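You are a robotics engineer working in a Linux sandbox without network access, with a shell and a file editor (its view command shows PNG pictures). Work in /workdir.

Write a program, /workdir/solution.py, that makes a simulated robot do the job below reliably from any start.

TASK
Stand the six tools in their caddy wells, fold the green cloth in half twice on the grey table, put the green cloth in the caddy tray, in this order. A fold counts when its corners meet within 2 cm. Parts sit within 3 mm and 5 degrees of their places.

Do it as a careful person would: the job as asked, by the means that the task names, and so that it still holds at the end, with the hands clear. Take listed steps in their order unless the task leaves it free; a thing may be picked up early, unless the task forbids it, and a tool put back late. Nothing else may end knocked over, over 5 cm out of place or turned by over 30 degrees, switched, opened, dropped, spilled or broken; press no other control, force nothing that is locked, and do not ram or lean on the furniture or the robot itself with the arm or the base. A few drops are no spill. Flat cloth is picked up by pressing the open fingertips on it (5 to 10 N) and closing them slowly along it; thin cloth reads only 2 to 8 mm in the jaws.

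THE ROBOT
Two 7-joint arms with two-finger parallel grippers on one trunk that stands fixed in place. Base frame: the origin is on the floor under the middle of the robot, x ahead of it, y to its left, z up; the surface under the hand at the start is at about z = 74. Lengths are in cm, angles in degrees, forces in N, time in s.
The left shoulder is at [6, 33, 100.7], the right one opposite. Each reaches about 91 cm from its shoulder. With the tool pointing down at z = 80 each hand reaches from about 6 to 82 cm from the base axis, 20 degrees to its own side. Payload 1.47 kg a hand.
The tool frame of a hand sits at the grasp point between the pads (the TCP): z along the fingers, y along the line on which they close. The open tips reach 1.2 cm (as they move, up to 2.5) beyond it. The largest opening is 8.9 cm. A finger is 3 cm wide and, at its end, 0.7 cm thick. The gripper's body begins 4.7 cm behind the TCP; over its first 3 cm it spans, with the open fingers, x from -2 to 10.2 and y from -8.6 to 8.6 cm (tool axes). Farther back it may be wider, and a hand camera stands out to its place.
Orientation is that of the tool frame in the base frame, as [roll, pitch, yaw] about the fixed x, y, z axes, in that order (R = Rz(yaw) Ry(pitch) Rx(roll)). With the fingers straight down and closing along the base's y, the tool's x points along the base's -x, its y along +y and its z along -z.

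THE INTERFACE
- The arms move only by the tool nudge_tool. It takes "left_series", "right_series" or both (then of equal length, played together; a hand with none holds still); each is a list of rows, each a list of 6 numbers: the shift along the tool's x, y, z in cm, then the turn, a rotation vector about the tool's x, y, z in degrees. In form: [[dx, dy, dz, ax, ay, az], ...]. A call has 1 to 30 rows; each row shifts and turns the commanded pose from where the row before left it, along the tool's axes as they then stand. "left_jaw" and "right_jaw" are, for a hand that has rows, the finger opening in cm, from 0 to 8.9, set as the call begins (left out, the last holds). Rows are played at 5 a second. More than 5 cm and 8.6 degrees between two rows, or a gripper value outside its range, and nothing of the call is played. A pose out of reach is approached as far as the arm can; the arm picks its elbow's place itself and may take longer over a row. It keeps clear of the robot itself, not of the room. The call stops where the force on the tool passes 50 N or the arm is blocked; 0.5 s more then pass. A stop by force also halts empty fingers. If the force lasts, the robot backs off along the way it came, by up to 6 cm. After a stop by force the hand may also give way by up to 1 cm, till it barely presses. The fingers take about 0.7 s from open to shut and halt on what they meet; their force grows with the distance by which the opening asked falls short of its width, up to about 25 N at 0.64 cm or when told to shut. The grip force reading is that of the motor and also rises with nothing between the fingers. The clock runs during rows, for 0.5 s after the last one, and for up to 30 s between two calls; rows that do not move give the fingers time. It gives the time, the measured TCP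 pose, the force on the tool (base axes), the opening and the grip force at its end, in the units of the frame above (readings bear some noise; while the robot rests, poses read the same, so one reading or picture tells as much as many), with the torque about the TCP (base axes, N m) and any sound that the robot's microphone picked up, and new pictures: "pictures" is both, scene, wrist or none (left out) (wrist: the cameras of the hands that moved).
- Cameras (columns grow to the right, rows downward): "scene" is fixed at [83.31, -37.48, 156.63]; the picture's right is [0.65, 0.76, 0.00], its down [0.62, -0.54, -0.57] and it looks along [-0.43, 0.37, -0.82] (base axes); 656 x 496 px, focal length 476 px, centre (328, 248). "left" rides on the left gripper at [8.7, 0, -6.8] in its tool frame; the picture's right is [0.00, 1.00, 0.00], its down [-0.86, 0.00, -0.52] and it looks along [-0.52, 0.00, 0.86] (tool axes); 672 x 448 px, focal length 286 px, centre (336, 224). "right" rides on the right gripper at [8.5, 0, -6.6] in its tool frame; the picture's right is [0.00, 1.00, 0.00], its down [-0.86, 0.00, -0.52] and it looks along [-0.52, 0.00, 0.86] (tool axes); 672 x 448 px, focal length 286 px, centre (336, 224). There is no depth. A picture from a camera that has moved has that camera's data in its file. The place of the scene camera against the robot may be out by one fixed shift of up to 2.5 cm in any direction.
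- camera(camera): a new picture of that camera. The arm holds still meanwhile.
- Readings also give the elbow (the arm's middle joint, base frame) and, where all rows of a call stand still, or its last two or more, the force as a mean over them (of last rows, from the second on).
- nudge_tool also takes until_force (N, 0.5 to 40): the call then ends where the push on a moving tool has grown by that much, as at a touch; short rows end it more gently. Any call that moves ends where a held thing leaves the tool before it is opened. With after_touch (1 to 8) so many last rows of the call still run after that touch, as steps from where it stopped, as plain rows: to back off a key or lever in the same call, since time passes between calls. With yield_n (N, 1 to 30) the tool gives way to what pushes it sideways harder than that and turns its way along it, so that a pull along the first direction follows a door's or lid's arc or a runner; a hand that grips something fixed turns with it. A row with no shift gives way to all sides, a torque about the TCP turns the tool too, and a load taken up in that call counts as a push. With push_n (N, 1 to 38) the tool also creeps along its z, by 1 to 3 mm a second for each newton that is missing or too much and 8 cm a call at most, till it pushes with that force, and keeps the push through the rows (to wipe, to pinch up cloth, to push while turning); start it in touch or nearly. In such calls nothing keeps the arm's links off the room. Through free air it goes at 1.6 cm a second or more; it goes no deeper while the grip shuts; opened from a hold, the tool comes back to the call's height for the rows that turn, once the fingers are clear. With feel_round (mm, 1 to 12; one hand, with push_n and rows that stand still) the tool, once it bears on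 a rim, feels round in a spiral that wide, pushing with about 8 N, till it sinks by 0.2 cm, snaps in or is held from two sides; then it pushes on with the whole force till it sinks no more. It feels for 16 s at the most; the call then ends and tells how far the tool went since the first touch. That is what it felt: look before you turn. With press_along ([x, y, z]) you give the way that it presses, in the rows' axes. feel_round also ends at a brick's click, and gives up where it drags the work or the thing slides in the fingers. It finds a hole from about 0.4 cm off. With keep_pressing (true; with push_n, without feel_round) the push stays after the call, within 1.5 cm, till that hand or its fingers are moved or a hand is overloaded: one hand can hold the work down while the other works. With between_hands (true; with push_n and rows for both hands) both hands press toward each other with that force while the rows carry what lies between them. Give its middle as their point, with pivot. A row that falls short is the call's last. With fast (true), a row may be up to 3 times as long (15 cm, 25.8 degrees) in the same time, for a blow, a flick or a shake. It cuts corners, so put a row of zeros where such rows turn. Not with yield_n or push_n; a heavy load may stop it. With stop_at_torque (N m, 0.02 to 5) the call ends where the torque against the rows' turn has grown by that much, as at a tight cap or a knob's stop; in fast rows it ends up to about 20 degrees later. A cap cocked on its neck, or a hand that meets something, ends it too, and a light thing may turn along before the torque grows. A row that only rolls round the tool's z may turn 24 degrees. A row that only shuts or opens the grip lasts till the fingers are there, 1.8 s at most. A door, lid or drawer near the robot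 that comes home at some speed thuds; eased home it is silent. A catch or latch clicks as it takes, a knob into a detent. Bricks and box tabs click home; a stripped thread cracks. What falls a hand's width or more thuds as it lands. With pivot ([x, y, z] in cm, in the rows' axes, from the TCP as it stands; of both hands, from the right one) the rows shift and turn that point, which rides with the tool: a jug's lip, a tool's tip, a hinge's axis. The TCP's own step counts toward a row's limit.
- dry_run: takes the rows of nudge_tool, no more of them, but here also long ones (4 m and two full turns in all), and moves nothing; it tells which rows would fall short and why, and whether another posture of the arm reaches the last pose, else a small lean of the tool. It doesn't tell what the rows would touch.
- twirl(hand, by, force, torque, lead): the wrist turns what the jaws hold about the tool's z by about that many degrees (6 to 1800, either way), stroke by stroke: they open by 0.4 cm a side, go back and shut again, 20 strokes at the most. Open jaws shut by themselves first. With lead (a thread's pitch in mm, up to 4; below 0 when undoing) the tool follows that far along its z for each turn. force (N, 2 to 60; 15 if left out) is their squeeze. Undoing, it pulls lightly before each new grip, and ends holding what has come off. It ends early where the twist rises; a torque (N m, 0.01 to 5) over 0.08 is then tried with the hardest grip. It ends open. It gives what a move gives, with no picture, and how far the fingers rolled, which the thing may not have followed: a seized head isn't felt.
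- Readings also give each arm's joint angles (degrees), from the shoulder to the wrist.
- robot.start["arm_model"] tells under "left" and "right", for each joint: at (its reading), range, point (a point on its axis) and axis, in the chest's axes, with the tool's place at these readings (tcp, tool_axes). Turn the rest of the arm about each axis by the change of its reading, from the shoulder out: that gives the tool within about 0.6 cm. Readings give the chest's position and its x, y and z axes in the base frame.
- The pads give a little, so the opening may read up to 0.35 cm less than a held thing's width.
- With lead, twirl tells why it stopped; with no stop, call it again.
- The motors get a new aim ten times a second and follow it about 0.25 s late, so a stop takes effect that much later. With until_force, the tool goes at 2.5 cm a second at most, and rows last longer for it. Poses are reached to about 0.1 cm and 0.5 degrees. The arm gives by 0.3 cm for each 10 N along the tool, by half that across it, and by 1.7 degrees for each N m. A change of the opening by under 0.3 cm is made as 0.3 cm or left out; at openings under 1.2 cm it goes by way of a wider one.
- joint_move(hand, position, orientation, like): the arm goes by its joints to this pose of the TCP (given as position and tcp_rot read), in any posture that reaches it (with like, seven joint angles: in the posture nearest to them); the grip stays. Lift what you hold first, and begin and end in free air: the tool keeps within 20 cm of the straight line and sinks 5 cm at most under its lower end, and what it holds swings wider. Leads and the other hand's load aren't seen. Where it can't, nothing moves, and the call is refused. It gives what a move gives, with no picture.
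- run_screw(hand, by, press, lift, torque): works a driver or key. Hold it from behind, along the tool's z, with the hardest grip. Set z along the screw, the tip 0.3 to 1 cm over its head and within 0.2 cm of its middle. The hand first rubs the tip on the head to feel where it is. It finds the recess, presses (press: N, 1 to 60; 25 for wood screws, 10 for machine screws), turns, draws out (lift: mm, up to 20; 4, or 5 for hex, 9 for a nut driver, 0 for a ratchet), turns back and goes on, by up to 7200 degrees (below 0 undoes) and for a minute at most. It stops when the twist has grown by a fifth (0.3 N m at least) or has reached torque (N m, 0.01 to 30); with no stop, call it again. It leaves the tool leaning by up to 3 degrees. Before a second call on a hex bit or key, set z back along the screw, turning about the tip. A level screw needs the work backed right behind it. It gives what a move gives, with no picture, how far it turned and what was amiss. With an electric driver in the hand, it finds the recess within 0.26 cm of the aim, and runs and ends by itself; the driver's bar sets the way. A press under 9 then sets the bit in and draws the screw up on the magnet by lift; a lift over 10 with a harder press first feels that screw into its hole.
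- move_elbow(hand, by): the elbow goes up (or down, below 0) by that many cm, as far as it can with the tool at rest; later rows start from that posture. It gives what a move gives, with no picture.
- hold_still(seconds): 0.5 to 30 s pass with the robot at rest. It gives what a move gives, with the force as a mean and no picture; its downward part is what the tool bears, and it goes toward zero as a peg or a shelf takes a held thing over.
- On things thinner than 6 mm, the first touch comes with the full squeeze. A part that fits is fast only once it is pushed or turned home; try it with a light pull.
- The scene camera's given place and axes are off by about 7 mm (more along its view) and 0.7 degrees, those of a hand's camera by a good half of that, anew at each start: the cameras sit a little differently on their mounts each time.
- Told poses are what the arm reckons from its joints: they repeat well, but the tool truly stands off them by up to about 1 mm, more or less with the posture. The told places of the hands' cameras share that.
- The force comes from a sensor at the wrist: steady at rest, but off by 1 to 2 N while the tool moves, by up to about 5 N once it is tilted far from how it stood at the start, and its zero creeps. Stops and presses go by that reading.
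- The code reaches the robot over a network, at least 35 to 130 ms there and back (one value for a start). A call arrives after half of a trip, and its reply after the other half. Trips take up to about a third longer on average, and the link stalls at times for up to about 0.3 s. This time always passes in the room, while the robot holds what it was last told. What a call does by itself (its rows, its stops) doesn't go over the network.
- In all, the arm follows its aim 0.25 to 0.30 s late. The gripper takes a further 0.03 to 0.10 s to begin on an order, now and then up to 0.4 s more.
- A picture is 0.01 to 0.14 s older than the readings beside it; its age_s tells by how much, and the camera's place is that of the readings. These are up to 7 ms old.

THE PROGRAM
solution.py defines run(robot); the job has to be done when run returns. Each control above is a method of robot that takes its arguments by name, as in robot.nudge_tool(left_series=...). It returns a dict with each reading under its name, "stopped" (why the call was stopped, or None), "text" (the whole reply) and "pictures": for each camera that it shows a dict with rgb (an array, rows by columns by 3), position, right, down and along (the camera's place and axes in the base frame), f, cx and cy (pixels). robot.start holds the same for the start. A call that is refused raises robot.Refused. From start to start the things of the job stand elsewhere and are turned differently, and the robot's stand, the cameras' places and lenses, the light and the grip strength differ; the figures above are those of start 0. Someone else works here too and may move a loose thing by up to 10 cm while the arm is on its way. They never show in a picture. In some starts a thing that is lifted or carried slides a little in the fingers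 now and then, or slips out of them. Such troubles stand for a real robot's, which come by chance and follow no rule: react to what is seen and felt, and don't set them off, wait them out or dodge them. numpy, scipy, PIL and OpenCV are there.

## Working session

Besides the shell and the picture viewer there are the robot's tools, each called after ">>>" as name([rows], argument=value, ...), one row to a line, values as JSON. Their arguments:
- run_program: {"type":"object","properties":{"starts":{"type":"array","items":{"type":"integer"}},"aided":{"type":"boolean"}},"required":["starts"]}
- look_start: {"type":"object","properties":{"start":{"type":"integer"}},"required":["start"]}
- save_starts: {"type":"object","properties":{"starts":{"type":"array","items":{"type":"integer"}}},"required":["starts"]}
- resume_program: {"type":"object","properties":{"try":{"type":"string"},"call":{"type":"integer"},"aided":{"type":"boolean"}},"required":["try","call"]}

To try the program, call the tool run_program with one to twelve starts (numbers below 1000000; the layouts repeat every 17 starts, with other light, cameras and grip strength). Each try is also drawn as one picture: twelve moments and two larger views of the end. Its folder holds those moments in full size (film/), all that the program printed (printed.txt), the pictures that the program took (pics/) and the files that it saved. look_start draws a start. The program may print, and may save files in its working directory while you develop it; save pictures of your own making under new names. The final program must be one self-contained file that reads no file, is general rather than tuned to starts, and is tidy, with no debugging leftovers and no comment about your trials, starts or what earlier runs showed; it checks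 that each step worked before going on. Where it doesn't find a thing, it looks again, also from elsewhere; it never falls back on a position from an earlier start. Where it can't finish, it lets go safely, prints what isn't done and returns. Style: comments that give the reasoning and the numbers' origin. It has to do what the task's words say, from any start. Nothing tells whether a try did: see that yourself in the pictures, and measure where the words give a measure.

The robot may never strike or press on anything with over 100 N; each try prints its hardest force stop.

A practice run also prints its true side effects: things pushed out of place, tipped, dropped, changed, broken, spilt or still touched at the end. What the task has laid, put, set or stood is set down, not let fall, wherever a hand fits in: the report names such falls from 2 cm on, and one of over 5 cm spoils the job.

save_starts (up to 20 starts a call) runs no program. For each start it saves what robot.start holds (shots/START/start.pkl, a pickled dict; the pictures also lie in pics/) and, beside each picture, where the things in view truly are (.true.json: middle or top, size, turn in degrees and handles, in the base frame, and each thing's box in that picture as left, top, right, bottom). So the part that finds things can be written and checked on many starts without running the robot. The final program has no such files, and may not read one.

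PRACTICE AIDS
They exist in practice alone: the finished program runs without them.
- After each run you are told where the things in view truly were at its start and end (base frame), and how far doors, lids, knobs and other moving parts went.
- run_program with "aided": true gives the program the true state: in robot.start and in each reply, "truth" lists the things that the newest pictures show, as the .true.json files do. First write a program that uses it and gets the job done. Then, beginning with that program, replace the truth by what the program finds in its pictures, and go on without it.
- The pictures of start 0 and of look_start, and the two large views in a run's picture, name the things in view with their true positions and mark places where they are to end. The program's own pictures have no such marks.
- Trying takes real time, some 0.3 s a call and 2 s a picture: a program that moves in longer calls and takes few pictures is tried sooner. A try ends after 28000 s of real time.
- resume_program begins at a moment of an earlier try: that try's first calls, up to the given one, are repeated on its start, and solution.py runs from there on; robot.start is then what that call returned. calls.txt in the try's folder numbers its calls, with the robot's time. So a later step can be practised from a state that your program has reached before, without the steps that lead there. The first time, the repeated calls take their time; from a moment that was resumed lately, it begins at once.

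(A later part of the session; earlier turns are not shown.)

```bash
cd /workdir && sed -n 268,284p src/cloth_do.py; cat src/motion.py src/work.py
```

```text
        self.worth = 0.15 * min(self.apart, 2 * CLOTH - self.apart)
        self.worth += self.by_side * (2 + 2 * np.exp(-((self.apart - CLOTH) / 2.5) ** 2 - (bulge / 2) ** 2))
        self.worth -= sum(0.7 * min(tip.doubt, 3) + hands.was_held(tip.point) for tip in (a, b))

    def plan(self, shift=np.zeros(2)):
        """How easy the harder pinch and both are, and their poses, were the cloth shifted so."""
        find = self.side_pose if self.by_side else self.tip_pose
        merits, poses = zip(*(find(hand, self.tips[hand], self.tips[OTHER[hand]], shift) for hand in HANDS))
        return min(merits), sum(merits), dict(zip(HANDS, poses))

    def tip_pose(self, hand, tip, other, shift):
        """A pinch just inside a tip, best with its crease nearly along the line that halves the tip.

        A crease across the tip stays in the cloth as a dog-ear, so such a pinch is set deeper.
        """
        options = []
        for turn in (25, -25, 0, 45, -45, 70, -70, 90):
import itertools

import cv2
import numpy as np
from scipy import ndimage
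from scipy.optimize import least_squares, minimize
from scipy.spatial.transform import Rotation

# ---------------------------------------------------------------------------
# Moving the hands
#
# A pose is [x, y, z, yaw, lean_x, lean_y]: the place of the shut fingertips,
# the hand's turn about the vertical (0: camera toward the robot, fingers
# closing along y) and the degrees by which the fingers point toward +x and +y.
# ---------------------------------------------------------------------------

HANDS = ("left", "right")
SHOULDER = {"left": np.array([6.0, 33.0, 100.7]), "right": np.array([6.0, -33.0, 100.7])}
SIDE = {"left": 1, "right": -1}
OTHER = {"left": "right", "right": "left"}
TIP = 2.5    # the shut fingertips lie this far beyond the TCP
OPEN = 8.9   # the largest opening


class Setback(Exception):
    """An attempt failed; it's worth a new look and another one."""


class GiveUp(Exception):
    """A step can't be finished; the text says why."""


def unit(v):
    v = np.asarray(v, float)
    return v / (np.linalg.norm(v) + 1e-12)


def heading(v):
    return np.degrees(np.arctan2(v[1], v[0]))


def towards(degrees):
    return np.array([np.cos(np.radians(degrees)), np.sin(np.radians(degrees))])


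def across(v):
    """v turned a quarter to the left."""
    return np.array([-v[1], v[0]])


def wrap(degrees, period=360.0):
    return (degrees + period / 2) % period - period / 2


def dist(a, b):
    return float(np.linalg.norm(np.asarray(a) - np.asarray(b)))


def pose(xy, z, yaw, lean=(0.0, 0.0)):
    return np.array([xy[0], xy[1], z, yaw, lean[0], lean[1]], float)


def at_height(p, z):
    return pose(p, z, p[3], p[4:])


def axes(p):
    """The tool's axes (columns) at a pose."""
    lean = Rotation.from_rotvec([p[5], -p[4], 0.0], degrees=True)
    return (lean * Rotation.from_euler("z", p[3], degrees=True)).as_matrix() @ np.diag([-1.0, 1.0, -1.0])


def reach_left_over(hand, p):
    """How much farther (cm) the arm could stretch at this pose.

    From the arm model: the wrist joint lies 24.7 cm behind the TCP and 7.6 cm
    off the tool's axis, and comes at most 64.9 cm from the shoulder.
    """
    z = axes(p)[:, 2]
    to_shoulder = SHOULDER[hand] - (p[:3] - (TIP + 24.7) * z)
    along = to_shoulder @ z
    return 64.9 - np.hypot(along, np.linalg.norm(to_shoulder - along * z) - 7.6)


def free_yaw(hand, xy, yaw):
    """The yaw, give or take full turns, as the last joint can do it, and its room (degrees).

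    That joint is at its stop where the camera points back along the arm.
    """
    arm = heading(np.asarray(xy[:2]) - SHOULDER[hand][:2])
    turn = (SIDE[hand] * (yaw - arm)) % 360
    return arm + SIDE[hand] * turn, 180 - abs(turn - 180)


def in_reach(hand, p, spare=2.5):
    """The pose, leant away from the shoulder no more than the arm needs to get there."""
    outward = unit(p[:2] - SHOULDER[hand][:2])
    for lean in range(0, 42, 2):
        q = pose(p, p[2], p[3], p[4:] + lean * outward)
        if reach_left_over(hand, q) >= spare:
            break
    return q


def finger_tips(opening):
    """How far the fingertips lie beyond the TCP: the fingers swing back as they open."""
    return np.interp(opening, (2, 4, 6, OPEN), (TIP, 2.4, 2.1, 1.2))


def hand_boxes(opening):
    """Boxes round one half of the hand, in tool axes from the shut fingertips: (least, most).

    Finger, its root, its knuckle, the body with the camera, and the wrist.
    """
    half, tip = opening / 2, finger_tips(opening) - TIP
    return np.array([[(-1.5, half, -7), (1.5, half + 1.3, tip)],
                     [(-1.7, half, -7), (1.7, half + 2.5, tip - 3.6)],
                     [(-2.0, half, -7), (2.0, half + 4.1, tip - 5.2)],
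                     [(-2.0, 0, -30), (10.2, 5.0, -7)],
                     [(-5.0, 0, -30), (5.0, 5.0, -10)]])


def hand_clearance(p, opening, balls):
    """The least distance from the hand to the balls (x, y, z, radius)."""
    local = (balls[:, :3] - p[:3]) @ axes(p)
    local[:, 1] = np.abs(local[:, 1])
    boxes = hand_boxes(opening)[:, :, None]
    outside = np.maximum(np.maximum(boxes[:, 0] - local, local - boxes[:, 1]), 0)
    return np.min(np.linalg.norm(outside, axis=2) - balls[:, 3], initial=9.0)


def aimed(target, z, yaw, tilt=0.0, off=14.0):
    """The pose, with the fingertips at z, whose camera sees the target `off` degrees from the tool's axis."""
    p = pose((0, 0), z, yaw, -tilt * towards(yaw))
    camera = axes(p) @ (8.6, 0, -6.7 - TIP)
    ray = axes(p) @ (-np.sin(np.radians(off)), 0, np.cos(np.radians(off)))
    p[:2] = np.asarray(target[:2]) - camera[:2] - ray[:2] * (target[2] - z - camera[2]) / ray[2]
    return p


class Arms:
    """Both arms, moved by poses in the base frame."""

    def __init__(self, robot):
        self.robot = robot
        self.reading = robot.start

    def call(self, control, **arguments):
        self.reading = getattr(self.robot, control)(**arguments)
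        return self.reading

    def tool_axes(self, hand):
        return Rotation.from_euler("xyz", self.reading[hand + "_tcp_rot"], degrees=True).as_matrix()

    def tcp(self, hand):
        return np.array(self.reading[hand + "_position"], float)

    def gap(self, hand):
        return self.reading[hand + "_finger_gap"]

    def force(self, hand):
        return np.array(self.reading[hand + "_force"], float)

    def pose(self, hand):
        R = self.tool_axes(hand)
        lean = unit(R[:2, 2]) * np.degrees(np.arccos(np.clip(-R[2, 2], -1, 1)))
        upright = Rotation.from_rotvec([-lean[1], lean[0], 0.0], degrees=True).as_matrix() @ R
        # The last joint reads 180 less than the hand's turn against the arm, which tells the full turns.
        tip = self.tcp(hand) + TIP * R[:, 2]
        arm = heading(tip[:2] - SHOULDER[hand][:2])
        rough = arm + SIDE[hand] * (self.reading[hand + "_joint angles"][6] + 180)
        return pose(tip, tip[2], rough + wrap(heading(-upright[:2, 0]) - rough), lean)

    def move(self, step=4.0, turn=8.0, jaw=None, rest=0, look=False, **options):
        """Take the hands (left=, right=: a pose or a list of poses) along their ways together.

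        A row is at most `step` cm and `turn` degrees long; `rest` rows stand
        still at the end. Returns whether the move ran to its end.
        """
        ways = {h: np.vstack([self.pose(h), options.pop(h)]) for h in HANDS if h in options}
        legs = np.max([self._leg_rows(way, step, turn) for way in ways.values()], axis=0)
        marks = np.r_[0.0, np.cumsum(np.maximum(legs, 1e-3))]
        count = int(np.ceil(marks[-1]))
        times = np.linspace(0, marks[-1], count + 1)
        if step > 1.5 and "until_force" not in options:
            # A short first and last row keep held things from swinging and the arm from lagging.
            count += 1
            times = np.r_[0.0, (np.arange(1, count) - 0.5) / (count - 1), 1.0] * marks[-1]
        rows = {}
        for hand, way in ways.items():
            poses = np.column_stack([np.interp(times, marks, column) for column in way.T])
            rows[hand] = [self._row(a, b) for a, b in zip(poses, poses[1:])] + [[0.0] * 6] * rest
        for first in range(0, count + rest, 30):
            arguments = dict(options)
            for hand in rows:
                arguments[hand + "_series"] = rows[hand][first:first + 30]
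                opening = jaw.get(hand) if isinstance(jaw, dict) else jaw
                if opening is not None and first == 0:
                    arguments[hand + "_jaw"] = float(opening)
            if look and first + 30 >= count + rest:
                arguments["pictures"] = "wrist"
            if self.call("nudge_tool", **arguments)["stopped"]:
                return False
        return True

    def stay(self, hands, rows=1, jaw=None, **options):
        """Rows that stand still: for the fingers, for pressing or for a mean of the force."""
        for hand in hands:
            options[hand + "_series"] = [[0.0] * 6] * rows
            if jaw is not None:
                options[hand + "_jaw"] = float(jaw)
        return not self.call("nudge_tool", **options)["stopped"]

    @staticmethod
    def _leg_rows(way, step, turn):
        change = np.diff(way, axis=0)
        angle = np.abs(change[:, 3]) + np.linalg.norm(change[:, 4:], axis=1)
        return np.maximum(np.linalg.norm(change[:, :3], axis=1) / step, angle / turn)

    @staticmethod
    def _row(a, b):
        Ra, Rb = axes(a), axes(b)
        shift = Ra.T @ ((b[:3] - TIP * Rb[:, 2]) - (a[:3] - TIP * Ra[:, 2]))
        return [float(v) for v in np.r_[shift, Rotation.from_matrix(Ra.T @ Rb).as_rotvec(degrees=True)]]


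# ---------------------------------------------------------------------------
# The workplace: what is known of the things, and how to look at them
# ---------------------------------------------------------------------------

CLEAR = 88.0  # fingertips at this height pass over the tallest tool (85.2) and any heap of cloth
PARKED = {"left": pose((30, 45), 104, 120), "right": pose((33, -47), 104, -150)}


class Workplace:
    def __init__(self, robot):
        self.arms = Arms(robot)
        self.mount = {hand: np.zeros(6) for hand in HANDS}
        self.table = Table()
        self.caddy = None
        self.tools = the_tools()

    def go(self, **move):
        """A move that is meant to touch nothing."""
        if not self.arms.move(**move):
            raise Setback(self.arms.reading["stopped"])
        for hand in HANDS:
            if hand in move and dist(self.arms.pose(hand)[:3], np.atleast_2d(move[hand])[-1, :3]) > 2.5:
                raise Setback(f"the {hand} arm doesn't get there")

    def way_to(self, hand, p):
        """The way to a pose: up, over and down."""
        here = self.arms.pose(hand)
        if dist(here[:2], p[:2]) < 1.5 and abs(here[3] - p[3]) < 10:
            return [p]
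        return [at_height(here, max(here[2], CLEAR)), at_height(p, max(p[2], CLEAR)), p]

    def park(self, hand):
        if dist(self.arms.pose(hand)[:3], PARKED[hand][:3]) > 3:
            self.go(**{hand: self.way_to(hand, PARKED[hand])})

    def view(self, hand):
        """The picture that the hand's camera took at the end of the last move."""
        view = View(self.arms.reading["pictures"][hand], self.mount[hand])
        view.hide_fingers(self.arms.pose(hand)[:3], self.arms.tool_axes(hand), self.arms.gap(hand))
        return view

    def look(self, hand, p, jaw=OPEN):
        self.go(**{hand: self.way_to(hand, in_reach(hand, p))}, jaw=jaw, rest=1, look=True)
        return self.view(hand)

    def find_caddy(self):
        """Look for the caddy, first where the left hand works best, then round that."""
        self.park("right")
        for target in ((46, 7), (46, -12), (46, 26), (62, 7), (34, 7), (46, 7)):
            view = self.look("left", aimed((*target, RIM), 109, 180, tilt=14))
            score, caddy = spot_caddy(view)
            log('spot', score, caddy and caddy.place)  # DEV
            if score > 0.42:
                self.caddy = caddy
                self.table.add(view, caddy)
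                return
        raise GiveUp("I can't find the caddy")

    def calibrate(self, hand):
        """Find how the camera sits on the hand, from the caddy's edges as seen from all round.

        Its told place is off by more than the 1 mm of play that a tool has in its well.
        """
        for _ in range(4):
            self.park(OTHER[hand])
            wells = on_level(self.caddy.to_base((0, 7)), RIM)
            arm = heading(wells[:2] - SHOULDER[hand][:2])
            views, edges, caddies = [], [], []
            for turn, z, tilt, aside in ((70, 92, 0, 0), (180, 101, 20, 7), (180, 92, 0, -7), (290, 92, 0, 0)):
                yaw = arm + SIDE[hand] * turn
                view = self.look(hand, aimed(wells + on_level(aside * towards(yaw + 90), 0), z, yaw, tilt))
                score, caddy = spot_caddy(view, self.caddy)
                if score < 0.3:
                    break
                self.table.add(view, caddy)
                caddy, found, _ = trace_caddy(view, caddy, np.zeros(6), 2.0)
                views.append(view), edges.append(found), caddies.append(caddy)
            else:
                caddy, mount, share = fit_caddy(views, edges, caddies[-1], np.zeros(6), 2.0)
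                log('calibrated', hand, caddy.place, mount, share, self.table.near, self.table.left)  # DEV
                # Under half of the edges fit if the caddy was moved between the views.
                if share > 0.45:
                    self.caddy, self.mount[hand] = caddy, mount
                    return
            self.find_caddy()
        raise GiveUp("I can't see the caddy's edges well enough")

    def follow_caddy(self, hand, views):
        """Where the views show the caddy, if it's still near its known place."""
        mount, caddy = self.mount[hand], self.caddy
        for _ in range(2):
            traced = [trace_caddy(view, caddy, mount, 0.01) for view in views]
            caddy, _, share = fit_caddy(views, [edges for _, edges, _ in traced], traced[0][0], mount, 0.01)
            score = np.mean([edge_score(view, caddy) for view in views])
            log('follow', caddy.place, share, score)  # DEV
            if share > 0.4 and score > 0.35:
                return caddy
            caddy = spot_caddy(views[0])[1] or self.caddy
        return None
```

```bash
cd /workdir && cat src/cloth_see.py dev/logger.py dev/mk.py dev/v.sh dev/top.py dev/sum.sh
```

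```text
# ---------------------------------------------------------------------------
# Seeing the cloth
# ---------------------------------------------------------------------------

CLOTH = 31.5   # the side of the square cloth, measured lying flat
SPACING = 0.1  # cm between the points of an outline


def greenness(view):
    """About 0.33 on the cloth, 0.17 where it shines, and near 0 on grey and on teal."""
    r, g, b = cv2.split(cv2.GaussianBlur(view.rgb, (0, 0), 0.8))
    return (g - np.maximum(r, b)) / (g + 0.12)


def fit_line(points):
    middle = points.mean(axis=0)
    direction = np.linalg.svd(points - middle, full_matrices=False)[2][0]
    return middle, direction * np.sign(direction @ (points[-1] - points[0]))


def crossing(a, u, b, v):
    return a + u * ((b - a) @ across(v)) / (u @ across(v))


class Corner:
    """A jutting point of the cloth's outline, with the two edges that run from it."""

    def __init__(self, outline, index):
        steps = np.arange(int(36 / SPACING))
        count = len(outline.points)
        lines, self.lengths, wobble = [], [], 0.0
        for way in (1, -1):
            arm = outline.points[(index + way * steps) % count]
            seen = outline.seen[(index + way * steps) % count]
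            middle, direction = fit_line(arm[4:26])
            wobble = max(wobble, np.std((arm[4:26] - middle) @ across(direction)))
            lines.append((middle, direction))
            self.lengths.append(self._straight_length(arm, seen))
        self.edges = [direction for _, direction in lines]
        self.angle = np.degrees(np.arccos(np.clip(self.edges[0] @ self.edges[1], -1, 1)))
        self.inward = unit(self.edges[0] + self.edges[1])
        self.index, self.point = index, outline.points[index]
        meeting = crossing(*lines[0], *lines[1]) if 25 < self.angle < 150 else self.point
        blunt = dist(meeting, self.point)
        if blunt < 0.5:
            self.point = meeting
        # A corner of the cloth itself that lies flat is square, sharp and straight-edged;
        # what a fold makes of the outline seldom is all three. Under 1 is a sure one.
        self.doubt = np.linalg.norm([(self.angle - 90) / 9, blunt / 0.55, wobble / 0.06])

    @staticmethod
    def _straight_length(arm, seen):
        """How far the outline runs on without a bend."""
        end = 10
        while end + 5 < len(arm) and seen[end:end + 5].all():
            chord = arm[end + 5] - arm[3]
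            if np.abs((arm[3:end + 5] - arm[3]) @ across(unit(chord))).max() > 0.12 + 0.028 * np.linalg.norm(chord):
                break
            end += 5
        return dist(arm[end], arm[0])


class Box:
    """A rectangle round an outline's points, leaving out the few that jut most. Its length lies along `way`."""

    def __init__(self, points, way):
        self.way, self.axes = way, np.array([way, across(way)])
        low, high = np.percentile(points @ self.axes.T, (7, 93), axis=0)
        self.middle, self.size = (low + high) / 2 @ self.axes, high - low
        self.length, self.width = self.size
        self.points = (points - self.middle) @ self.axes.T
        self.off = np.abs((np.abs(self.points) - self.size / 2).max(axis=1))
        self.misfit = self.off.max()

    def to_base(self, local):
        return self.middle + np.asarray(local, float) @ self.axes

    def edge(self, axis, end, round_about, within, at=None):
        """Where the outline truly crosses that axis at one end (1 or -1), by a line through a stretch of it."""
        out, along = self.points[:, axis], self.points[:, 1 - axis]
        stretch = (end * out > 0) & (np.abs(along - round_about) < within)
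        return np.polyval(np.polyfit(along[stretch], out[stretch], 1), round_about if at is None else at)

    def corner(self, *ends):
        """Where the two sides at a corner would meet, and how far short of that the cloth ends."""
        at = np.array(ends) * self.size / 2
        meeting = np.array([self.edge(k, ends[k], at[1 - k] - 6 * ends[1 - k], 3, at[1 - k]) for k in (0, 1)])
        return meeting, np.linalg.norm(self.points - meeting, axis=1).min()


class Outline:
    """The edge of the largest green patch in a view, as it lies on the level z."""

    def __init__(self, view, z):
        self.view, self.z = view, z
        self.green = greenness(view)
        fine = cv2.resize(self.green, None, fx=3, fy=3, interpolation=cv2.INTER_LINEAR) > 0.14
        contours = cv2.findContours(fine.astype(np.uint8), cv2.RETR_EXTERNAL, cv2.CHAIN_APPROX_NONE)[0]
        self.area, self.corners, self.whole = 0.0, [], False
        if not contours or max(map(cv2.contourArea, contours)) < 9 * 300:
            return
        points = view.on_plane((max(contours, key=cv2.contourArea)[:, 0] - 1) / 3, z)
        points = ndimage.gaussian_filter1d(points, 2.0, axis=0, mode="wrap")
        run = np.r_[0, np.cumsum(np.linalg.norm(np.diff(points, axis=0), axis=1))]
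        self.points = np.column_stack([np.interp(np.arange(0, run[-1], SPACING), run, c) for c in points.T])
        x, y = self.points.T
        self.area = (x @ np.roll(y, -1) - y @ np.roll(x, -1)) / 2
        if self.area < 0:
            self.points, self.area = self.points[::-1], -self.area
        self.middle = (self.points.min(axis=0) + self.points.max(axis=0)) / 2
        moments = cv2.moments(self.points.astype(np.float32))
        self.centre = np.array([moments["m10"], moments["m01"]]) / moments["m00"]

        # The edge isn't the cloth's own at the picture's border or beside the black fingers.
        pixels = view.pixels(on_level(self.points, z))
        black = (cv2.blur(view.rgb.max(axis=2), (3, 3)) < 0.3) & (self.green < 0.1)
        black = cv2.morphologyEx(black.astype(np.uint8), cv2.MORPH_OPEN, np.ones((5, 5)))
        self.seen = view.inside(pixels) & (sample(cv2.dilate(black, np.ones((9, 9))), pixels) == 0)
        self.whole = self.seen.mean() > 0.99

        ahead = np.roll(self.points, -18, axis=0) - self.points
        behind = self.points - np.roll(self.points, 18, axis=0)
        bend = wrap(heading(ahead.T) - heading(behind.T))
        clear = ndimage.minimum_filter1d(self.seen, 31, mode="wrap")
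        peaks = (bend == ndimage.maximum_filter1d(bend, 31, mode="wrap")) & (bend > 35) & clear
        self.corners = [Corner(self, i) for i in np.flatnonzero(peaks)]

    def covers(self, points):
        """For each point on the table, whether the cloth lies there."""
        return sample(self.green, self.view.pixels(on_level(points, self.z))) > 0.14

    def agreement(self, other, point):
        """The share of the spots round the point, as far as the other outline's view shows them, on which both agree."""
        spots = point + np.array(list(itertools.product(np.arange(-4, 4.1, 0.5), repeat=2)))
        pixels = other.view.pixels(on_level(spots, self.z))
        spots = spots[other.view.inside(pixels) & (sample(other.view.clear, pixels) > 0.5)]
        return np.mean(self.covers(spots) == other.covers(spots))

    def between(self, a, b):
        """The edge from one corner to another, the shorter way round, and the way into the cloth from it."""
        steps = int(wrap(b.index - a.index, len(self.points)))
        edge = self.points[(a.index + np.sign(steps) * np.arange(abs(steps))) % len(self.points)]
        return edge, np.sign(steps) * across(unit(b.point - a.point))

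    def box(self, way):
        """The rectangle that fits the edge best, with its first axis about along `way`."""
        boxes = [Box(self.points, towards(heading(way) + turn)) for turn in np.arange(-44, 45, 4)]
        rough = min(boxes, key=lambda box: box.off.mean()).way
        boxes = [Box(self.points, towards(heading(rough) + turn)) for turn in np.arange(-3, 3.1, 0.5)]
        return min(boxes, key=lambda box: box.off.mean())

import time as _time, pickle as _pickle
np.set_printoptions(precision=2, suppress=True, linewidth=200)
_logf = open('log.txt', 'w', buffering=1)
def log(*a): print(*a, file=_logf)
class Logged:
    """development only: logs every call, keeps the pictures"""
    def __init__(s, robot):
        s._r = robot; s.start = robot.start; s.Refused = robot.Refused; s.n = 0; s.tr = robot.start.get('truth', []); s.last = robot.start
        s.t0 = _time.time()
    def truth(s, name):
        for t in s.tr:
            if t['name'] == name: return t
    def __getattr__(s, name):
        def f(**a):
            t = _time.time()
            r = getattr(s._r, name)(**a)
            s.n += 1
            if 'truth' in r: s.tr = r['truth']
            if 'left_position' in r: s.last = r
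            hs = [h for h in ('left', 'right') if h + '_series' in a or a.get('hand') == h]
            o = ' '.join('%s=%s' % (k, v) for k, v in a.items() if not k.endswith('series') and k != 'pictures')
            st = (r.get('stopped') or '')
            st = 'TOUCH' if 'as much as was asked' in st else st[:90]
            log('  #%d %s w%.0f t%s %s %s' % (s.n, name[:5], _time.time() - s.t0, r.get('time_s'), o, st),
                  *['| %s %s %s F%s g%s %s j7 %s' % (h[0], np.round(Arms.pose(type('A', (Arms,), {'reading': r, '__init__': lambda s: None})(), h), 2).tolist(), len(a.get(h + '_series', [])), r.get(h + '_force'), r.get(h + '_finger_gap'), r.get(h + '_grip_force'), r[h + '_joint angles'][6]) for h in hs if h + '_position' in r])
            known = ('left_', 'right_', 'chest', 'time_s', 'left joints', 'right joints', 'stopped in', 'stops so far')
            for l in r['text'].split('\n'):
                if not l.startswith(known) and l != 'taken': log('      >', l[:260])
            if r.get('pictures'):
                d = {k: v for k, v in s.last.items() if k not in ('pictures', 'text')}
                d['truth'] = s.tr
                d['pictures'] = {c: {**p, 'rgb': cv2.imencode('.png', np.ascontiguousarray(p['rgb'][..., ::-1]))[1]} for c, p in r['pictures'].items()}
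                _pickle.dump(d, open('r%03d.pkl' % s.n, 'wb'))
                c = s.truth('green cloth')
                if c: log('      cloth', c.get('own_corners'), c.get('lies_open'), c.get('top_z'))
            return r
        return f
def DEV_truth(s, tool):
    t = s.arms.robot.truth(tool.name)
    return ('T', t['centre'], t['tilt']) if t else ()
def DEV_corners(s):
    t = s.arms.robot.truth('green cloth')
    return np.array(t['own_corners']) if t else None
def DEV_square(s, middle, way):
    c = DEV_corners(s)
    if c is None: return ()
    l = (c[:, :2] - middle) @ np.array([way, across(way)]).T
    return 'in', np.round(np.c_[15.3 - np.abs(l), c[:, 2] - 74.1], 1).tolist()
def DEV_pinch(s, poses):
    c = DEV_corners(s)
    if c is None: return
    for h, p in poses.items():
        d = np.linalg.norm(c[:, :2] - p[:2], axis=1); k = d.argmin()
        log('  PINCH', h[0], 'ABCD'[k], '%.1f' % d[k], 'closing off diag %.0f' % abs(wrap(p[3] + 90 - heading(p[:2] - c[k, :2]), 180)), 'lean %.0f' % np.linalg.norm(p[4:]))
def DEV_meet(s):
    c = DEV_corners(s)
    if c is None: return ''
    d = np.linalg.norm(c[:, None] - c, axis=2)
    return 'MEET ' + str(np.round(np.sort(d[np.triu_indices(4, 1)]), 1).tolist())
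def DEV_state(s, outline, box):
    c = DEV_corners(s); extra = []
    if s.folds:
        extra = [np.array([box.length, box.width, box.misfit]), DEV_meet(s), s.place.caddy.to_own(box.middle)]
        if c is not None:
            l = np.c_[(c[:, :2] - box.middle) @ box.axes.T, c[:, 2] - TABLE]
            log('  corners', np.round(l[np.argsort(-l[:, 2])], 1).tolist())
    log('== %s' % ('spread', 'fold1', 'fold2')[s.folds], round(outline.area), *extra, s.arms.robot.n)
"""mk.py RUN main.py : dev build for resuming RUN, with the calibration from its log"""
from lib import *
import subprocess
run='runs/'+sys.argv[1]
L=[l for l in open(run+'/log.txt') if l.startswith('calibrated')][-1]
place=np.array(re.findall(r'\[([^\]]*)\]',L)[0].split(),float).tolist(); near,left=map(float,L.split()[-2:])
head=f'''
def resumed(robot):
    place = Workplace(Logged(robot))
    place.caddy = Caddy({place})
    place.mount = {{'left': np.array({mount_of(run,'left').tolist()}), 'right': np.array({mount_of(run).tolist()})}}
    place.table.near, place.table.left = {near}, {left}
    for t in place.tools: t.foot = on_level(place.caddy.well(t.well), FLOOR)
    return place, ClothWork(place)
def snap(c, label):
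    c.arms.stay(['right'], 1, pictures='wrist')
    log('**', label, DEV_meet(c), DEV_corners(c).tolist(), c.arms.robot.n)
'''
open('dev/_main.py','w').write(head+open(sys.argv[2]).read())
subprocess.run(['python3','dev/build.py','dev/_main.py'])
# v.sh RUN main.py 'VARIANT'
(cat dev/$2; echo "VARIANT = $3") > dev/_v.py; python3 dev/mk.py $1 dev/_v.py
"""top.py cols run:calls[:cams] ... : cloth as seen from above, true corners in red, found corners with doubt"""
from lib import *
exec(src('motion','view','caddy','cloth_see'))
np.set_printoptions(precision=1,suppress=True,linewidth=200)
import os
HALF=float(os.environ.get("HALF",25))
def top(d,c,label,half=HALF,px=160/HALF*float(os.environ.get("Z",1))):
    v=View(d['pictures'][c]); o=Outline(v,TABLE+0.1); t=truth(d,'green cloth')
    mid=(o.points.min(0)+o.points.max(0))/2 if o.area else np.array([45,-35])
    st=np.arange(-half,half,1/px); G=np.stack(np.meshgrid(mid[0]-st,mid[1]-st,indexing='ij'),-1)
    im=np.clip(sample(v.rgb,v.pixels(on_level(G,TABLE+.1)))*170,0,255).astype(np.uint8)[...,::-1].copy()
    to=lambda p:(int((mid[1]-p[1]+half)*px),int((mid[0]-p[0]+half)*px))
    if t:
        for k,p in enumerate(t['own_corners']): cv2.circle(im,to(v.on_plane(v.pixels(p),TABLE+.1)),3,(0,0,255),-1 if p[2]<74.25 else 1); cv2.putText(im,'ABCD'[k],np.add(to(p),(-12,-3)),0,0.4,(0,0,200),1)
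    for k in o.corners:
        if k.doubt<3: cv2.putText(im,'%.1f'%k.doubt,np.add(to(k.point),(3,10)),0,0.4,(160,0,0),1)
    cv2.putText(im,label+' a%d'%o.area,(3,13),0,0.45,(0,0,0),1); return im
if __name__=='__main__':
    ims=[]
    for a in sys.argv[2:]:
        parts=a.split(':')+['','']
        for run in sorted(glob.glob('runs/'+parts[0])):
            if parts[1] in ('','=='):
                sel=[int(l.split()[-1]) for l in open(run+'/log.txt') if l.startswith('== ') and l.split()[-1].isdigit()]
                if not parts[1]: sel=[int(f[-7:-4]) for f in sorted(glob.glob(run+'/r[0-9]*.pkl'))]
            else:
                sel=[n for t in parts[1].split(',') for n in range(int(t.partition('-')[0]),int(t.partition('-')[2] or t)+1)]
            for n in sel:
                if not glob.glob(f'{run}/r{n:03d}.pkl'): continue
                d=load(f'{run}/r{n:03d}.pkl')
                for c in d['pictures']:
                    if c[0] in (parts[2] or 'lr'): ims.append(top(d,c,run[14:]+' #%d%s'%(n,c[0])))
    grid(ims,int(sys.argv[1]),1,'viz/a.png'); print(len(ims))
for d in runs/$1_*; do echo "--- ${d#runs/} $(grep 'work area' $d/log.txt | head -1 | cut -c10-19)"; sed -n '/work area/,$p' $d/log.txt | grep -E '^== (spread|fold|tray)|STRETCH|SETBACK|PINCH|GRIP|   flaw|DRAG|FETCH|  corners' | awk '/spread/{printf "\n a%s#%s ",$3,$4;next} /STRETCH/{printf "(%.0f %s w%s) ",$2,$6,$5;next} /SETBACK/{printf "SB:%s ",substr($0,9,36);next} /PINCH/{if($4<9)printf "%s%s%s%s ",$2,$3,$4,($10>0?"L"$10:"");next} /GRIP/{printf "[%s %s] ",$4,$5;next} /corners/{gsub(/ /,"");c=substr($0,8);next} /==/{gsub(/  +/," ");gsub(/, /,",");printf "\n %s %s ",$0,c;next} {gsub(/  +/," ");printf "%s ",$0}'; echo; done | grep -v '^$' | sed -E 's/([0-9]\.[0-9])[0-9]+ /\1 /g' 
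```

```bash
cd /workdir && cat src/tool_do.py; cut -c1-230 runs/025_start8/log.txt | sed -n 1,110p
```

```text
# ---------------------------------------------------------------------------
# Standing the tools in their wells
# ---------------------------------------------------------------------------

class ToolWork:
    def __init__(self, place):
        self.place, self.arms, self.tools = place, place.arms, place.tools
        self.hand = "left"

    def others(self, tool):
        return [other for other in self.tools if other is not tool and other.foot is not None]

    def obstacles(self, tool):
        return np.vstack([np.zeros((0, 4))] + [other.balls() for other in self.others(tool)])

    def in_well(self, tool):
        return tool.foot is not None and tool.standing() and dist(tool.foot[:2], self.place.caddy.well(tool.well)) < 0.5

    def take_hand(self, *points):
        """Work with the hand whose arm is about half stretched (48 cm) at the points; keep it if in doubt."""
        def strain(hand):
            return max(abs(dist(xy[:2], SHOULDER[hand][:2]) - 48) for xy in points)

        if strain(self.hand) > max(17, strain(OTHER[self.hand])):
            self.hand = OTHER[self.hand]
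        self.place.park(OTHER[self.hand])
        return self.hand

    def look_down(self, xy):
        """Two views of a place, 16 cm apart, so that what one tool hides in one shows in the other."""
        hand = self.take_hand(xy)
        yaw = free_yaw(hand, xy, self.place.caddy.yaw + 90 * round((self.arms.pose(hand)[3] - self.place.caddy.yaw) / 90))[0]
        arm = heading(xy - SHOULDER[hand][:2])
        yaw = arm + SIDE[hand] * np.clip(SIDE[hand] * (yaw - arm), 60, 300)
        return [self.place.look(hand, aimed(on_level(xy + aside * towards(yaw + 90), RIM), 100, yaw, off=20))
                for aside in (-8, 8)]

    def survey(self):
        """Bring the places of the caddy and of all tools up to date."""
        place = self.place
        views = self.look_down(place.caddy.middle)
        caddy = place.follow_caddy(self.hand, views)
        if caddy is None:
            place.find_caddy()
            views = self.look_down(place.caddy.middle)
            caddy = place.follow_caddy(self.hand, views)
        if caddy is None:
            raise Setback("I lost sight of the caddy")
        for tool in self.tools:
            if tool.foot is not None and place.caddy.outside(tool.foot[:2]) < 0:
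                tool.foot = on_level(caddy.to_base(place.caddy.to_own(tool.foot[:2])), tool.foot[2])
        place.caddy = caddy
        for tool in self.tools:
            self.locate(tool, views, 12)
        for side in ((0, -20), (16, -4), (-16, -4), (0, 20)):
            missing = [tool for tool in self.tools if tool.foot is None]
            if missing:
                views = self.look_down(caddy.to_base(side))
                for tool in missing:
                    self.locate(tool, views, 30)

    def locate(self, tool, views, reach):
        """Look for the tool where it was and, if it isn't there, all over the views."""
        caddy, match = self.place.caddy, Match(tool, views, self.others(tool))
        fit = (0.0, None, UP)
        if self.in_well(tool) and match.likeness(tool.foot, UP, tool.sunk) > 0.6 * tool.usual:
            return
        if tool.foot is not None and tool.standing():
            fit = match.upright(tool.foot[:2], caddy)
        log('  locate', tool.name, fit[0], fit[1], *DEV_truth(self, tool))  # DEV
        if fit[0] < tool.usual - 0.15:
            fit = max(fit, match.search(caddy, self.place.table, reach), key=lambda fit: fit[0])
            log('  search', tool.name, *fit)  # DEV
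        _, tool.foot, tool.axis = fit if fit[0] > 0.7 * tool.usual else (0.0, None, UP)
        tool.sunk = caddy.sunk(tool.foot) if tool.foot is not None and tool.standing() else 0.0

    def grip_yaws(self, tool, hand, feet, opening):
        """A yaw at each of two places of the tool's foot, with room round the fingers, and as like as can be.

        The arm's own small errors cancel if the hand doesn't turn in between.
        """
        balls, yaws = self.obstacles(tool), SIDE[hand] * np.arange(-60, 400, 7.5)
        merits = []
        for foot in feet:
            arm = heading(foot[:2] - SHOULDER[hand][:2])
            room = np.array([hand_clearance(pose(foot, foot[2] + tool.grip, yaw), opening, balls) for yaw in yaws])
            merits.append(np.minimum(room, 1.2) - 0.1 * np.maximum(np.abs(SIDE[hand] * (yaws - arm) - 180) - 130, 0)
                          - 0.0005 * np.abs(yaws - self.arms.pose(hand)[3]))
        merit = merits[0][:, None] + merits[1] - 0.008 * np.abs(yaws[:, None] - yaws)
        first, second = np.unravel_index(merit.argmax(), merit.shape)
        log('yaws', yaws[first], yaws[second], merits[0][first], merits[1][second])  # DEV
        return yaws[first], yaws[second]

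    def low_way(self, tool, start, end):
        """The lowest way for the held tool between two poses that clears the other tools by 0.7 cm."""
        balls = self.obstacles(tool)
        vias = [(start[:2] + end[:2]) / 2] + [self.place.caddy.to_base((u, w)) for u in range(-8, 9, 2) for w in range(-12, 10, 3)]
        vias.sort(key=lambda via: dist(start[:2], via) + dist(via, end[:2]))
        all_known = len(self.others(tool)) == len(self.tools) - 1
        for z in RIM + tool.grip + np.arange(1.5, 10 * all_known, 2.0):
            for via in vias:
                way = np.array([at_height(start, z), pose(via, z, (start[3] + end[3]) / 2), at_height(end, z)])
                poses = [a + t * (b - a) for a, b in zip(way, way[1:]) for t in np.linspace(0, 1, 12)]
                low = balls[balls[:, 2] > z - tool.grip - 0.7]
                if all(np.all(np.linalg.norm(low[:, :2] - p[:2], axis=1) > tool.radius + 0.9)
                       and hand_clearance(p, 2 * tool.radius, balls) > 0.5 for p in poses):
                    return list(way)
        return [at_height(p, CLEAR + tool.grip) for p in (start, end)]

    def sight_well(self, tool, hand, yaw):
        """The well's middle, seen from the same pose over it as the tool will be: the camera's errors cancel."""
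        place = self.place
        view = place.look(hand, pose(place.caddy.well(tool.well), CLEAR, yaw))
        for other in self.others(tool):
            other.blot(view, view.clear)
        caddy = place.follow_caddy(hand, [view])
        if caddy is None or dist(caddy.well(tool.well), place.caddy.well(tool.well)) > 0.8:
            raise Setback("the caddy isn't where it was")
        log('  well', place.caddy.well(tool.well), caddy.well(tool.well), well_middle(view, caddy, tool.well))  # DEV
        return well_middle(view, caddy, tool.well)

    def pick(self, tool, hand, yaw, opening):
        """Take the standing tool from above."""
        place, arms = self.place, self.arms
        # Look again from above it and from round it: it may have been moved while the hand came.
        for z in (CLEAR, tool.foot[2] + tool.grip):
            p = pose(tool.foot, z, yaw)
            if z == CLEAR:
                place.go(**{hand: place.way_to(hand, p)}, jaw=opening, rest=1, look=True)
            else:
                place.go(**{hand: [at_height(p, CLEAR - 1), p]}, step=1.5, until_force=4, rest=1, look=True)
            if dist(arms.pose(hand)[:3], p[:3]) > 0.4:
                raise Setback("the hand doesn't get to the " + tool.name)
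            match = Match(tool, [place.view(hand)], self.others(tool))
            likeness, foot, _ = match.adjust(tool.foot, UP, np.eye(3)[:2], sunk=tool.sunk)
            log('  pick', z, likeness, foot, foot - tool.foot, *DEV_truth(self, tool))  # DEV
            if likeness < tool.usual * (0.75 if z == CLEAR else 0.5) or dist(foot, tool.foot) > 0.7:
                raise Setback("the " + tool.name + " isn't where it was")
            if z == CLEAR:
                tool.foot = foot
        arms.stay([hand], jaw=max(2 * tool.radius - 1.5, 0), pictures="wrist")
        if not self.holding(tool, hand):
            raise Setback("the fingers missed the " + tool.name)

    def holding(self, tool, hand):
        """The blower's rubber gives by up to 1 cm; empty fingers shut 1.5 cm further than the tool is wide."""
        return -1.25 < self.arms.gap(hand) - 2 * tool.radius < 0.5

    def in_hand(self, tool, hand, foot, along):
        """Where the last picture shows the held tool's foot (tool axes), if it has moved along that axis only."""
        R, tips = self.arms.tool_axes(hand), self.arms.pose(hand)[:3]
        match = Match(tool, [self.place.view(hand)])
        for step in (0.6, 0.2):
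            likeness, found, _ = match.adjust(tips + R @ foot, -R[:, 2], [R[:, along]], step=step)
            foot = (found - tips) @ R
        log('  in hand', likeness, foot - (0, 0, tool.grip), 'tips', tips, *DEV_truth(self, tool))  # DEV
        if likeness < 0.4 or not self.holding(tool, hand):
            raise Setback("the " + tool.name + " isn't in the hand")
        return foot

    def seat(self, tool, hand, over, below):
        """Lower the tool, whose foot is `below` the fingertips, into the well under the pose `over`."""
        arms = self.arms

        def seated():
            log('  depth', arms.pose(hand)[2] - below - FLOOR)  # DEV
            return arms.pose(hand)[2] - below < FLOOR + 0.8

        # The chamfer leads the foot in from 0.2 cm off. The light caddy would be dragged along by
        # a tool that slid on its rim, so the tool is lifted between the places that are tried.
        for shift in [np.zeros(2), *(0.25 * towards(np.array([0, 180, 60, 240, 120, 300])).T)]:
            p = pose(over[:2] + shift, RIM + below + 0.5, over[3])
            self.place.go(**{hand: [at_height(arms.pose(hand), max(arms.pose(hand)[2], p[2])), p]}, step=1)
            arms.move(**{hand: at_height(p, FLOOR + tool.grip - 0.7)}, step=0.2, until_force=3)
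            if not seated():
                arms.call("nudge_tool", **{hand + "_series": [[0, 0, 0.02, 0, 0, 0]] * 10}, push_n=6, yield_n=1)
            if seated():
                return True
        return False

    def stand(self, tool):
        """Take one standing tool to its well."""
        place, arms = self.place, self.arms
        well = on_level(place.caddy.well(tool.well), FLOOR)
        hand, opening = self.take_hand(tool.foot, well), 2 * tool.radius + 1.6
        yaws = self.grip_yaws(tool, hand, (tool.foot, well), opening)
        well[:2] = self.sight_well(tool, hand, yaws[1])
        self.pick(tool, hand, yaws[0], opening)
        foot = self.in_hand(tool, hand, np.array([0, 0, tool.grip]), along=0)
        way = self.low_way(tool, pose(tool.foot, 0, yaws[0]), pose(well, 0, yaws[1]))
        place.go(**{hand: way}, step=2, rest=1, look=True)
        below = np.clip(self.in_hand(tool, hand, foot, along=2)[2], tool.grip, tool.grip + 1.5)
        if self.seat(tool, hand, way[-1], below):
            tool.foot, tool.sunk = well, RIM - FLOOR
        else:
            # It sits askew in the fingers or the caddy has moved: stand it where it stood and begin anew.
            place.go(**{hand: [at_height(p, p[2] + below - tool.grip) for p in way[::-1]]}, step=2)
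            arms.move(**{hand: at_height(way[0], tool.foot[2] + below - 1)}, step=0.3, until_force=3)
        self.let_go(hand)

    def let_go(self, hand):
        """Open just enough to clear the tool, and not its neighbours, and rise."""
        arms = self.arms
        arms.stay([hand], jaw=min(arms.gap(hand) + 2, OPEN))
        arms.move(**{hand: at_height(arms.pose(hand), max(arms.pose(hand)[2], CLEAR))}, step=2)

    def run(self):
        tries = {tool: 0 for tool in self.tools}
        for _ in range(12):
            try:
                self.survey()
                to_do = [tool for tool in self.tools if not self.in_well(tool) and tool.foot is not None and tool.standing()]
                if not to_do:
                    break
                tool = min(to_do, key=lambda tool: tries[tool] // 3)
                tries[tool] += 1
                log('==', tool.name)  # DEV
                self.stand(tool)
            except Setback as setback:
                print('setback', str(setback)[-60:], self.arms.robot.n)  # DEV
                log('SETBACK', setback)  # DEV
                self.let_go(self.hand)
        print([tool.name for tool in self.tools if not self.in_well(tool)])
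  #1 nudge w5 t4.6   | r [32.99, -47.02, 103.93, -149.8, 0.19, -0.12] 20 F[0.5, -0.2, 0.3] g8.89 0.1 j7 -34.0
  #2 nudge w11 t10.7 left_jaw=8.9  | l [39.83, 6.97, 108.99, 180.0, 14.2, -0.0] 27 F[0.0, -0.1, -0.1] g8.89 0.0 j7 35.4
      cloth [[46.6, -23.7, 74.1], [37.8, -29.6, 74.1], [32.4, -40.9, 74.1], [48.3, -34.6, 74.7]] 0.26 79.5
spot 0.6992996 [44.   7.7 93. ]
  #3 nudge w16 t14.6   | l [29.94, 45.01, 103.95, 120.1, -0.17, -0.1] 11 F[0.0, -0.2, 0.1] g8.89 0.1 j7 -63.0
  #4 nudge w21 t19.0 right_jaw=8.9  | r [39.37, 6.57, 92.04, -17.8, -0.0, -0.0] 19 F[-0.2, 0.0, -0.1] g8.89 0.1 j7 -115.0
      cloth [[46.6, -23.7, 74.1], [37.8, -29.6, 74.1], [32.4, -40.9, 74.1], [48.3, -34.6, 74.7]] 0.26 79.5
  #5 nudge w27 t23.5 right_jaw=8.9  | r [37.31, -3.88, 100.96, -127.73, 11.75, 15.82] 19 F[0.0, 0.0, 0.2] g8.89 0.0 j7 -6.8
      cloth [[46.6, -23.7, 74.1], [37.8, -29.6, 74.1], [32.4, -40.9, 74.1], [48.3, -34.6, 74.7]] 0.26 79.5
  #6 nudge w29 t25.7 right_jaw=8.9  | r [29.98, 9.74, 92.02, -127.4, 0.04, 0.22] 7 F[0.2, -0.3, 0.3] g8.89 0.0 j7 7.9
      cloth [[46.6, -23.7, 74.1], [37.8, -29.6, 74.1], [32.4, -40.9, 74.1], [48.3, -34.6, 74.7]] 0.26 79.5
  #7 nudge w34 t29.6 right_jaw=8.9  | r [35.75, 9.31, 92.06, -237.5, 0.08, 0.05] 16 F[-0.1, -0.3, -0.2] g8.89 0.1 j7 110.4
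      cloth [[46.6, -23.7, 74.1], [37.8, -29.6, 74.1], [32.4, -40.9, 74.1], [48.3, -34.6, 74.7]] 0.26 79.5
calibrated right [44.78  7.98 91.21] [-0.35  0.26  0.24  0.45  0.32  0.23] 0.8169761273209549 19.0 0.0
  #8 nudge w37 t33.5   | r [32.89, -46.95, 104.24, -149.9, 0.14, -0.04] 16 F[0.4, 0.6, 0.5] g8.89 0.1 j7 -10.9
  #9 nudge w42 t36.9 left_jaw=8.9  | l [39.74, 8.99, 92.12, 31.6, -0.09, -0.05] 14 F[0.2, 0.4, 0.1] g8.89 0.0 j7 -109.8
      cloth [[46.6, -23.7, 74.1], [37.8, -29.6, 74.1], [32.4, -40.9, 74.1], [48.3, -34.6, 74.7]] 0.26 79.5
  #10 nudge w47 t41.5 left_jaw=8.9  | l [26.56, 7.85, 100.99, 141.58, 15.77, -12.63] 19 F[0.6, 0.1, 0.2] g8.89 0.1 j7 7.8
      cloth [[46.6, -23.7, 74.1], [37.8, -29.6, 74.1], [32.4, -40.9, 74.1], [48.3, -34.6, 74.7]] 0.26 79.5
  #11 nudge w50 t43.6 left_jaw=8.9  | l [40.26, 14.83, 91.96, 141.6, -0.16, 0.12] 7 F[0.1, -0.1, 0.3] g8.89 0.1 j7 -9.8
      cloth [[46.6, -23.7, 74.1], [37.8, -29.6, 74.1], [32.4, -40.9, 74.1], [48.3, -34.6, 74.7]] 0.26 79.5
  #12 nudge w55 t47.5 left_jaw=8.9  | l [36.97, 5.53, 91.96, 251.5, -0.16, 0.16] 16 F[-0.5, 0.5, -0.1] g8.89 0.1 j7 110.6
      cloth [[46.6, -23.7, 74.1], [37.8, -29.6, 74.1], [32.4, -40.9, 74.1], [48.3, -34.6, 74.7]] 0.26 79.5
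calibrated left [44.69  7.88 91.31] [-0.17 -0.65  0.14 -0.16  0.02  0.39] 0.6576354679802956 18.5 0.0
  #13 nudge w58 t49.3 left_jaw=8.9  | l [36.78, 11.64, 100.01, 267.1, 0.3, 0.08] 5 F[0.0, 0.1, -0.1] g8.89 0.1 j7 118.4
      cloth [[46.6, -23.7, 74.1], [37.8, -29.6, 74.1], [32.4, -40.9, 74.1], [48.3, -34.6, 74.7]] 0.26 79.5
  #14 nudge w60 t51.3 left_jaw=8.9  | l [52.86, 10.8, 99.97, 267.0, 0.11, 0.09] 7 F[0.1, 0.3, 0.0] g8.89 0.1 j7 113.3
      cloth [[46.6, -23.7, 74.1], [37.8, -29.6, 74.1], [32.4, -40.9, 74.1], [48.3, -34.6, 74.7]] 0.26 79.5
follow [44.71  7.9  91.32] 0.7962962962962963 0.9836956521739131
  locate putty pot 0.0 None T [45.4, 12.5, 76.9] 0
  search putty pot 0.0 None [0. 0. 1.]
  locate screen spray 0.0 None T [53.8, 15.4, 79.5] 0
  search screen spray 0.0 None [0. 0. 1.]
  locate air blower 0.0 None T [54.5, 8.7, 79.8] 0
  search air blower 0.0 None [0. 0. 1.]
  locate lens fluid bottle 0.0 None T [45.1, 5.5, 77.4] 0
  search lens fluid bottle 0.0 None [0. 0. 1.]
  locate red lens brush 0.0 None T [55.1, 2.2, 78.8] 0
  search red lens brush 0.0 None [0. 0. 1.]
  locate swab tube 0.0 None T [46.2, 0.2, 78.5] 0
  search swab tube 0.0 None [0. 0. 1.]
  #15 nudge w63 t53.2 left_jaw=8.9  | l [56.65, 11.5, 99.95, 271.0, -0.3, -0.11] 3 F[0.0, 0.2, 0.1] g8.89 0.1 j7 115.0
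      cloth [[46.6, -23.7, 74.1], [37.8, -29.6, 74.1], [32.4, -40.9, 74.1], [48.3, -34.6, 74.7]] 0.26 79.5
  #16 nudge w65 t55.0 left_jaw=8.9  | l [72.6, 11.93, 100.06, 271.6, 11.59, -3.7] 6 F[0.2, 0.3, 0.3] g8.89 0.0 j7 110.4
      cloth [[46.6, -23.7, 74.1], [37.8, -29.6, 74.1], [32.4, -40.9, 74.1], [48.3, -34.6, 74.7]] 0.26 79.5
  locate putty pot 0.0 None T [45.4, 12.5, 76.9] 0
  search putty pot 0.0 None [0. 0. 1.]
  locate screen spray 0.0 None T [53.8, 15.4, 79.5] 0
  search screen spray 0.0 None [0. 0. 1.]
  locate air blower 0.0 None T [54.5, 8.7, 79.8] 0
  search air blower 0.0 None [0. 0. 1.]
  locate lens fluid bottle 0.0 None T [45.1, 5.5, 77.4] 0
  search lens fluid bottle 0.0 None [0. 0. 1.]
  locate red lens brush 0.0 None T [55.1, 2.2, 78.8] 0
  search red lens brush 0.0 None [0. 0. 1.]
  locate swab tube 0.0 None T [46.2, 0.2, 78.5] 0
  search swab tube 0.8955526250980754 [46.14 -0.01 74.4 ] [0. 0. 1.]
  #17 nudge w69 t58.4 left_jaw=8.9  | l [40.33, 27.17, 100.02, 271.3, 0.2, 0.1] 11 F[0.3, 0.0, -0.1] g8.89 0.1 j7 100.8
      cloth [[46.6, -23.7, 74.1], [37.8, -29.6, 74.1], [32.4, -40.9, 74.1], [48.3, -34.6, 74.7]] 0.26 79.5
  #18 nudge w72 t60.3 left_jaw=8.9  | l [56.23, 27.48, 99.93, 271.3, -0.2, 0.1] 6 F[0.1, 0.0, 0.0] g8.89 0.1 j7 97.6
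      cloth [[46.6, -23.7, 74.1], [37.8, -29.6, 74.1], [32.4, -40.9, 74.1], [48.3, -34.6, 74.7]] 0.26 79.5
  locate putty pot 0.0 None T [45.4, 12.5, 76.9] 0
  search putty pot 0.0 None [0. 0. 1.]
  locate screen spray 0.0 None T [53.8, 15.4, 79.5] 0
  search screen spray 0.0 None [0. 0. 1.]
  locate air blower 0.0 None T [54.5, 8.7, 79.8] 0
  search air blower 0.0 None [0. 0. 1.]
  locate lens fluid bottle 0.0 None T [45.1, 5.5, 77.4] 0
  search lens fluid bottle 0.0 None [0. 0. 1.]
  locate red lens brush 0.0 None T [55.1, 2.2, 78.8] 0
  search red lens brush 0.6632517294439677 [55.58 -0.46 76.22] [-0.15  0.94  0.31]
  #19 nudge w76 t63.8 left_jaw=8.9  | l [42.01, -2.97, 100.14, 256.2, 0.05, -0.22] 11 F[-0.1, 0.1, 0.0] g8.89 0.1 j7 122.5
      cloth [[46.6, -23.7, 74.1], [37.8, -29.6, 74.1], [32.4, -40.9, 74.1], [48.3, -34.6, 74.7]] 0.26 79.5
  #20 nudge w78 t65.8 left_jaw=8.9  | l [57.67, -6.48, 99.96, 256.31, 1.49, -1.08] 7 F[0.1, 0.3, -0.2] g8.89 0.1 j7 117.7
      cloth [[46.6, -23.7, 74.1], [37.8, -29.6, 74.1], [32.4, -40.9, 74.1], [48.3, -34.6, 74.7]] 0.26 79.5
  locate putty pot 0.0 None T [45.4, 12.5, 76.9] 0
  search putty pot 0.0 None [0. 0. 1.]
  locate screen spray 0.0 None T [53.8, 15.4, 79.5] 0
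  search screen spray 0.0 None [0. 0. 1.]
  locate air blower 0.0 None T [54.5, 8.7, 79.8] 0
  search air blower 0.0 None [0. 0. 1.]
  locate lens fluid bottle 0.0 None T [45.1, 5.5, 77.4] 0
  search lens fluid bottle 0.0 None [0. 0. 1.]
  #21 nudge w83 t69.3 left_jaw=8.9  | l [18.68, 13.52, 99.96, 246.6, 0.24, -0.21] 13 F[0.4, 0.2, -0.3] g8.89 0.1 j7 108.6
      cloth [[46.6, -23.7, 74.1], [37.8, -29.6, 74.1], [32.4, -40.9, 74.1], [48.3, -34.6, 74.7]] 0.26 79.5
  #22 nudge w85 t71.2 left_jaw=8.9  | l [33.4, 7.22, 99.9, 245.9, -0.13, -0.05] 6 F[0.2, -0.1, -0.3] g8.89 0.0 j7 104.4
      cloth [[46.6, -23.7, 74.1], [37.8, -29.6, 74.1], [32.4, -40.9, 74.1], [48.3, -34.6, 74.7]] 0.26 79.5
  locate putty pot 0.0 None T [45.4, 12.5, 76.9] 0
  search putty pot 0.0 None [0. 0. 1.]
  locate screen spray 0.0 None T [53.8, 15.4, 79.5] 0
  search screen spray 0.0 None [0. 0. 1.]
  locate air blower 0.0 None T [54.5, 8.7, 79.8] 0
  search air blower 0.0 None [0. 0. 1.]
  locate lens fluid bottle 0.0 None T [45.1, 5.5, 77.4] 0
  search lens fluid bottle 0.0 None [0. 0. 1.]
== swab tube
yaws 247.5 247.5 1.1991999563667466 1.1991999563667466
  #23 nudge w87 t73.3 left_jaw=8.9  | l [37.26, 13.76, 88.02, 247.7, -0.0, 0.0] 6 F[0.0, 0.2, -0.2] g8.89 0.1 j7 96.7
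      cloth [[46.6, -23.7, 74.1], [37.8, -29.6, 74.1], [32.4, -40.9, 74.1], [48.3, -34.6, 74.7]] 0.26 79.5
follow [44.69  7.86 91.27] 0.8969072164948454 0.8461538461538461
  well [37.37 13.74] [37.36 13.71] [37.33 13.74]
  #24 nudge w90 t75.4 left_jaw=4.2  | l [46.13, -0.04, 87.93, 247.3, -0.09, 0.04] 7 F[0.0, 0.6, 0.2] g4.17 0.0 j7 109.7
      cloth [[46.6, -23.7, 74.1], [37.8, -29.6, 74.1], [32.4, -40.9, 74.1], [48.3, -34.6, 74.7]] 0.26 79.5
  pick 88.0 0.8923088503347205 [46.12  0.11 74.4 ] [-0.02  0.11  0.  ] T [46.2, 0.2, 78.5] 0
  #25 nudge w94 t79.9 until_force=4  | l [46.12, 0.18, 79.08, 247.3, -0.09, 0.04] 7 F[0.2, 0.1, 0.0] g4.17 0.0 j7 111.5
      cloth [[46.6, -23.7, 74.1], [37.8, -29.6, 74.1], [32.4, -40.9, 74.1], [48.3, -34.6, 74.7]] 0.26 79.5
  pick 79.0 0.9086028544658328 [46.09  0.11 74.4 ] [-0.03 -0.    0.  ] T [46.2, 0.2, 78.5] 0
  #26 nudge w96 t81.2 left_jaw=1.1  | l [46.12, 0.18, 79.1, 247.5, -0.09, 0.04] 1 F[0.1, -0.1, 0.1] g2.55 28.2 j7 111.7
      cloth [[46.6, -23.7, 74.1], [37.8, -29.6, 74.1], [32.4, -40.9, 74.1], [48.3, -34.6, 74.7]] 0.26 79.5
  in hand 0.9185240401224303 [ 0.01 -0.    0.  ] tips [46.12  0.18 79.1 ] T [46.2, 0.2, 78.5] 0
```

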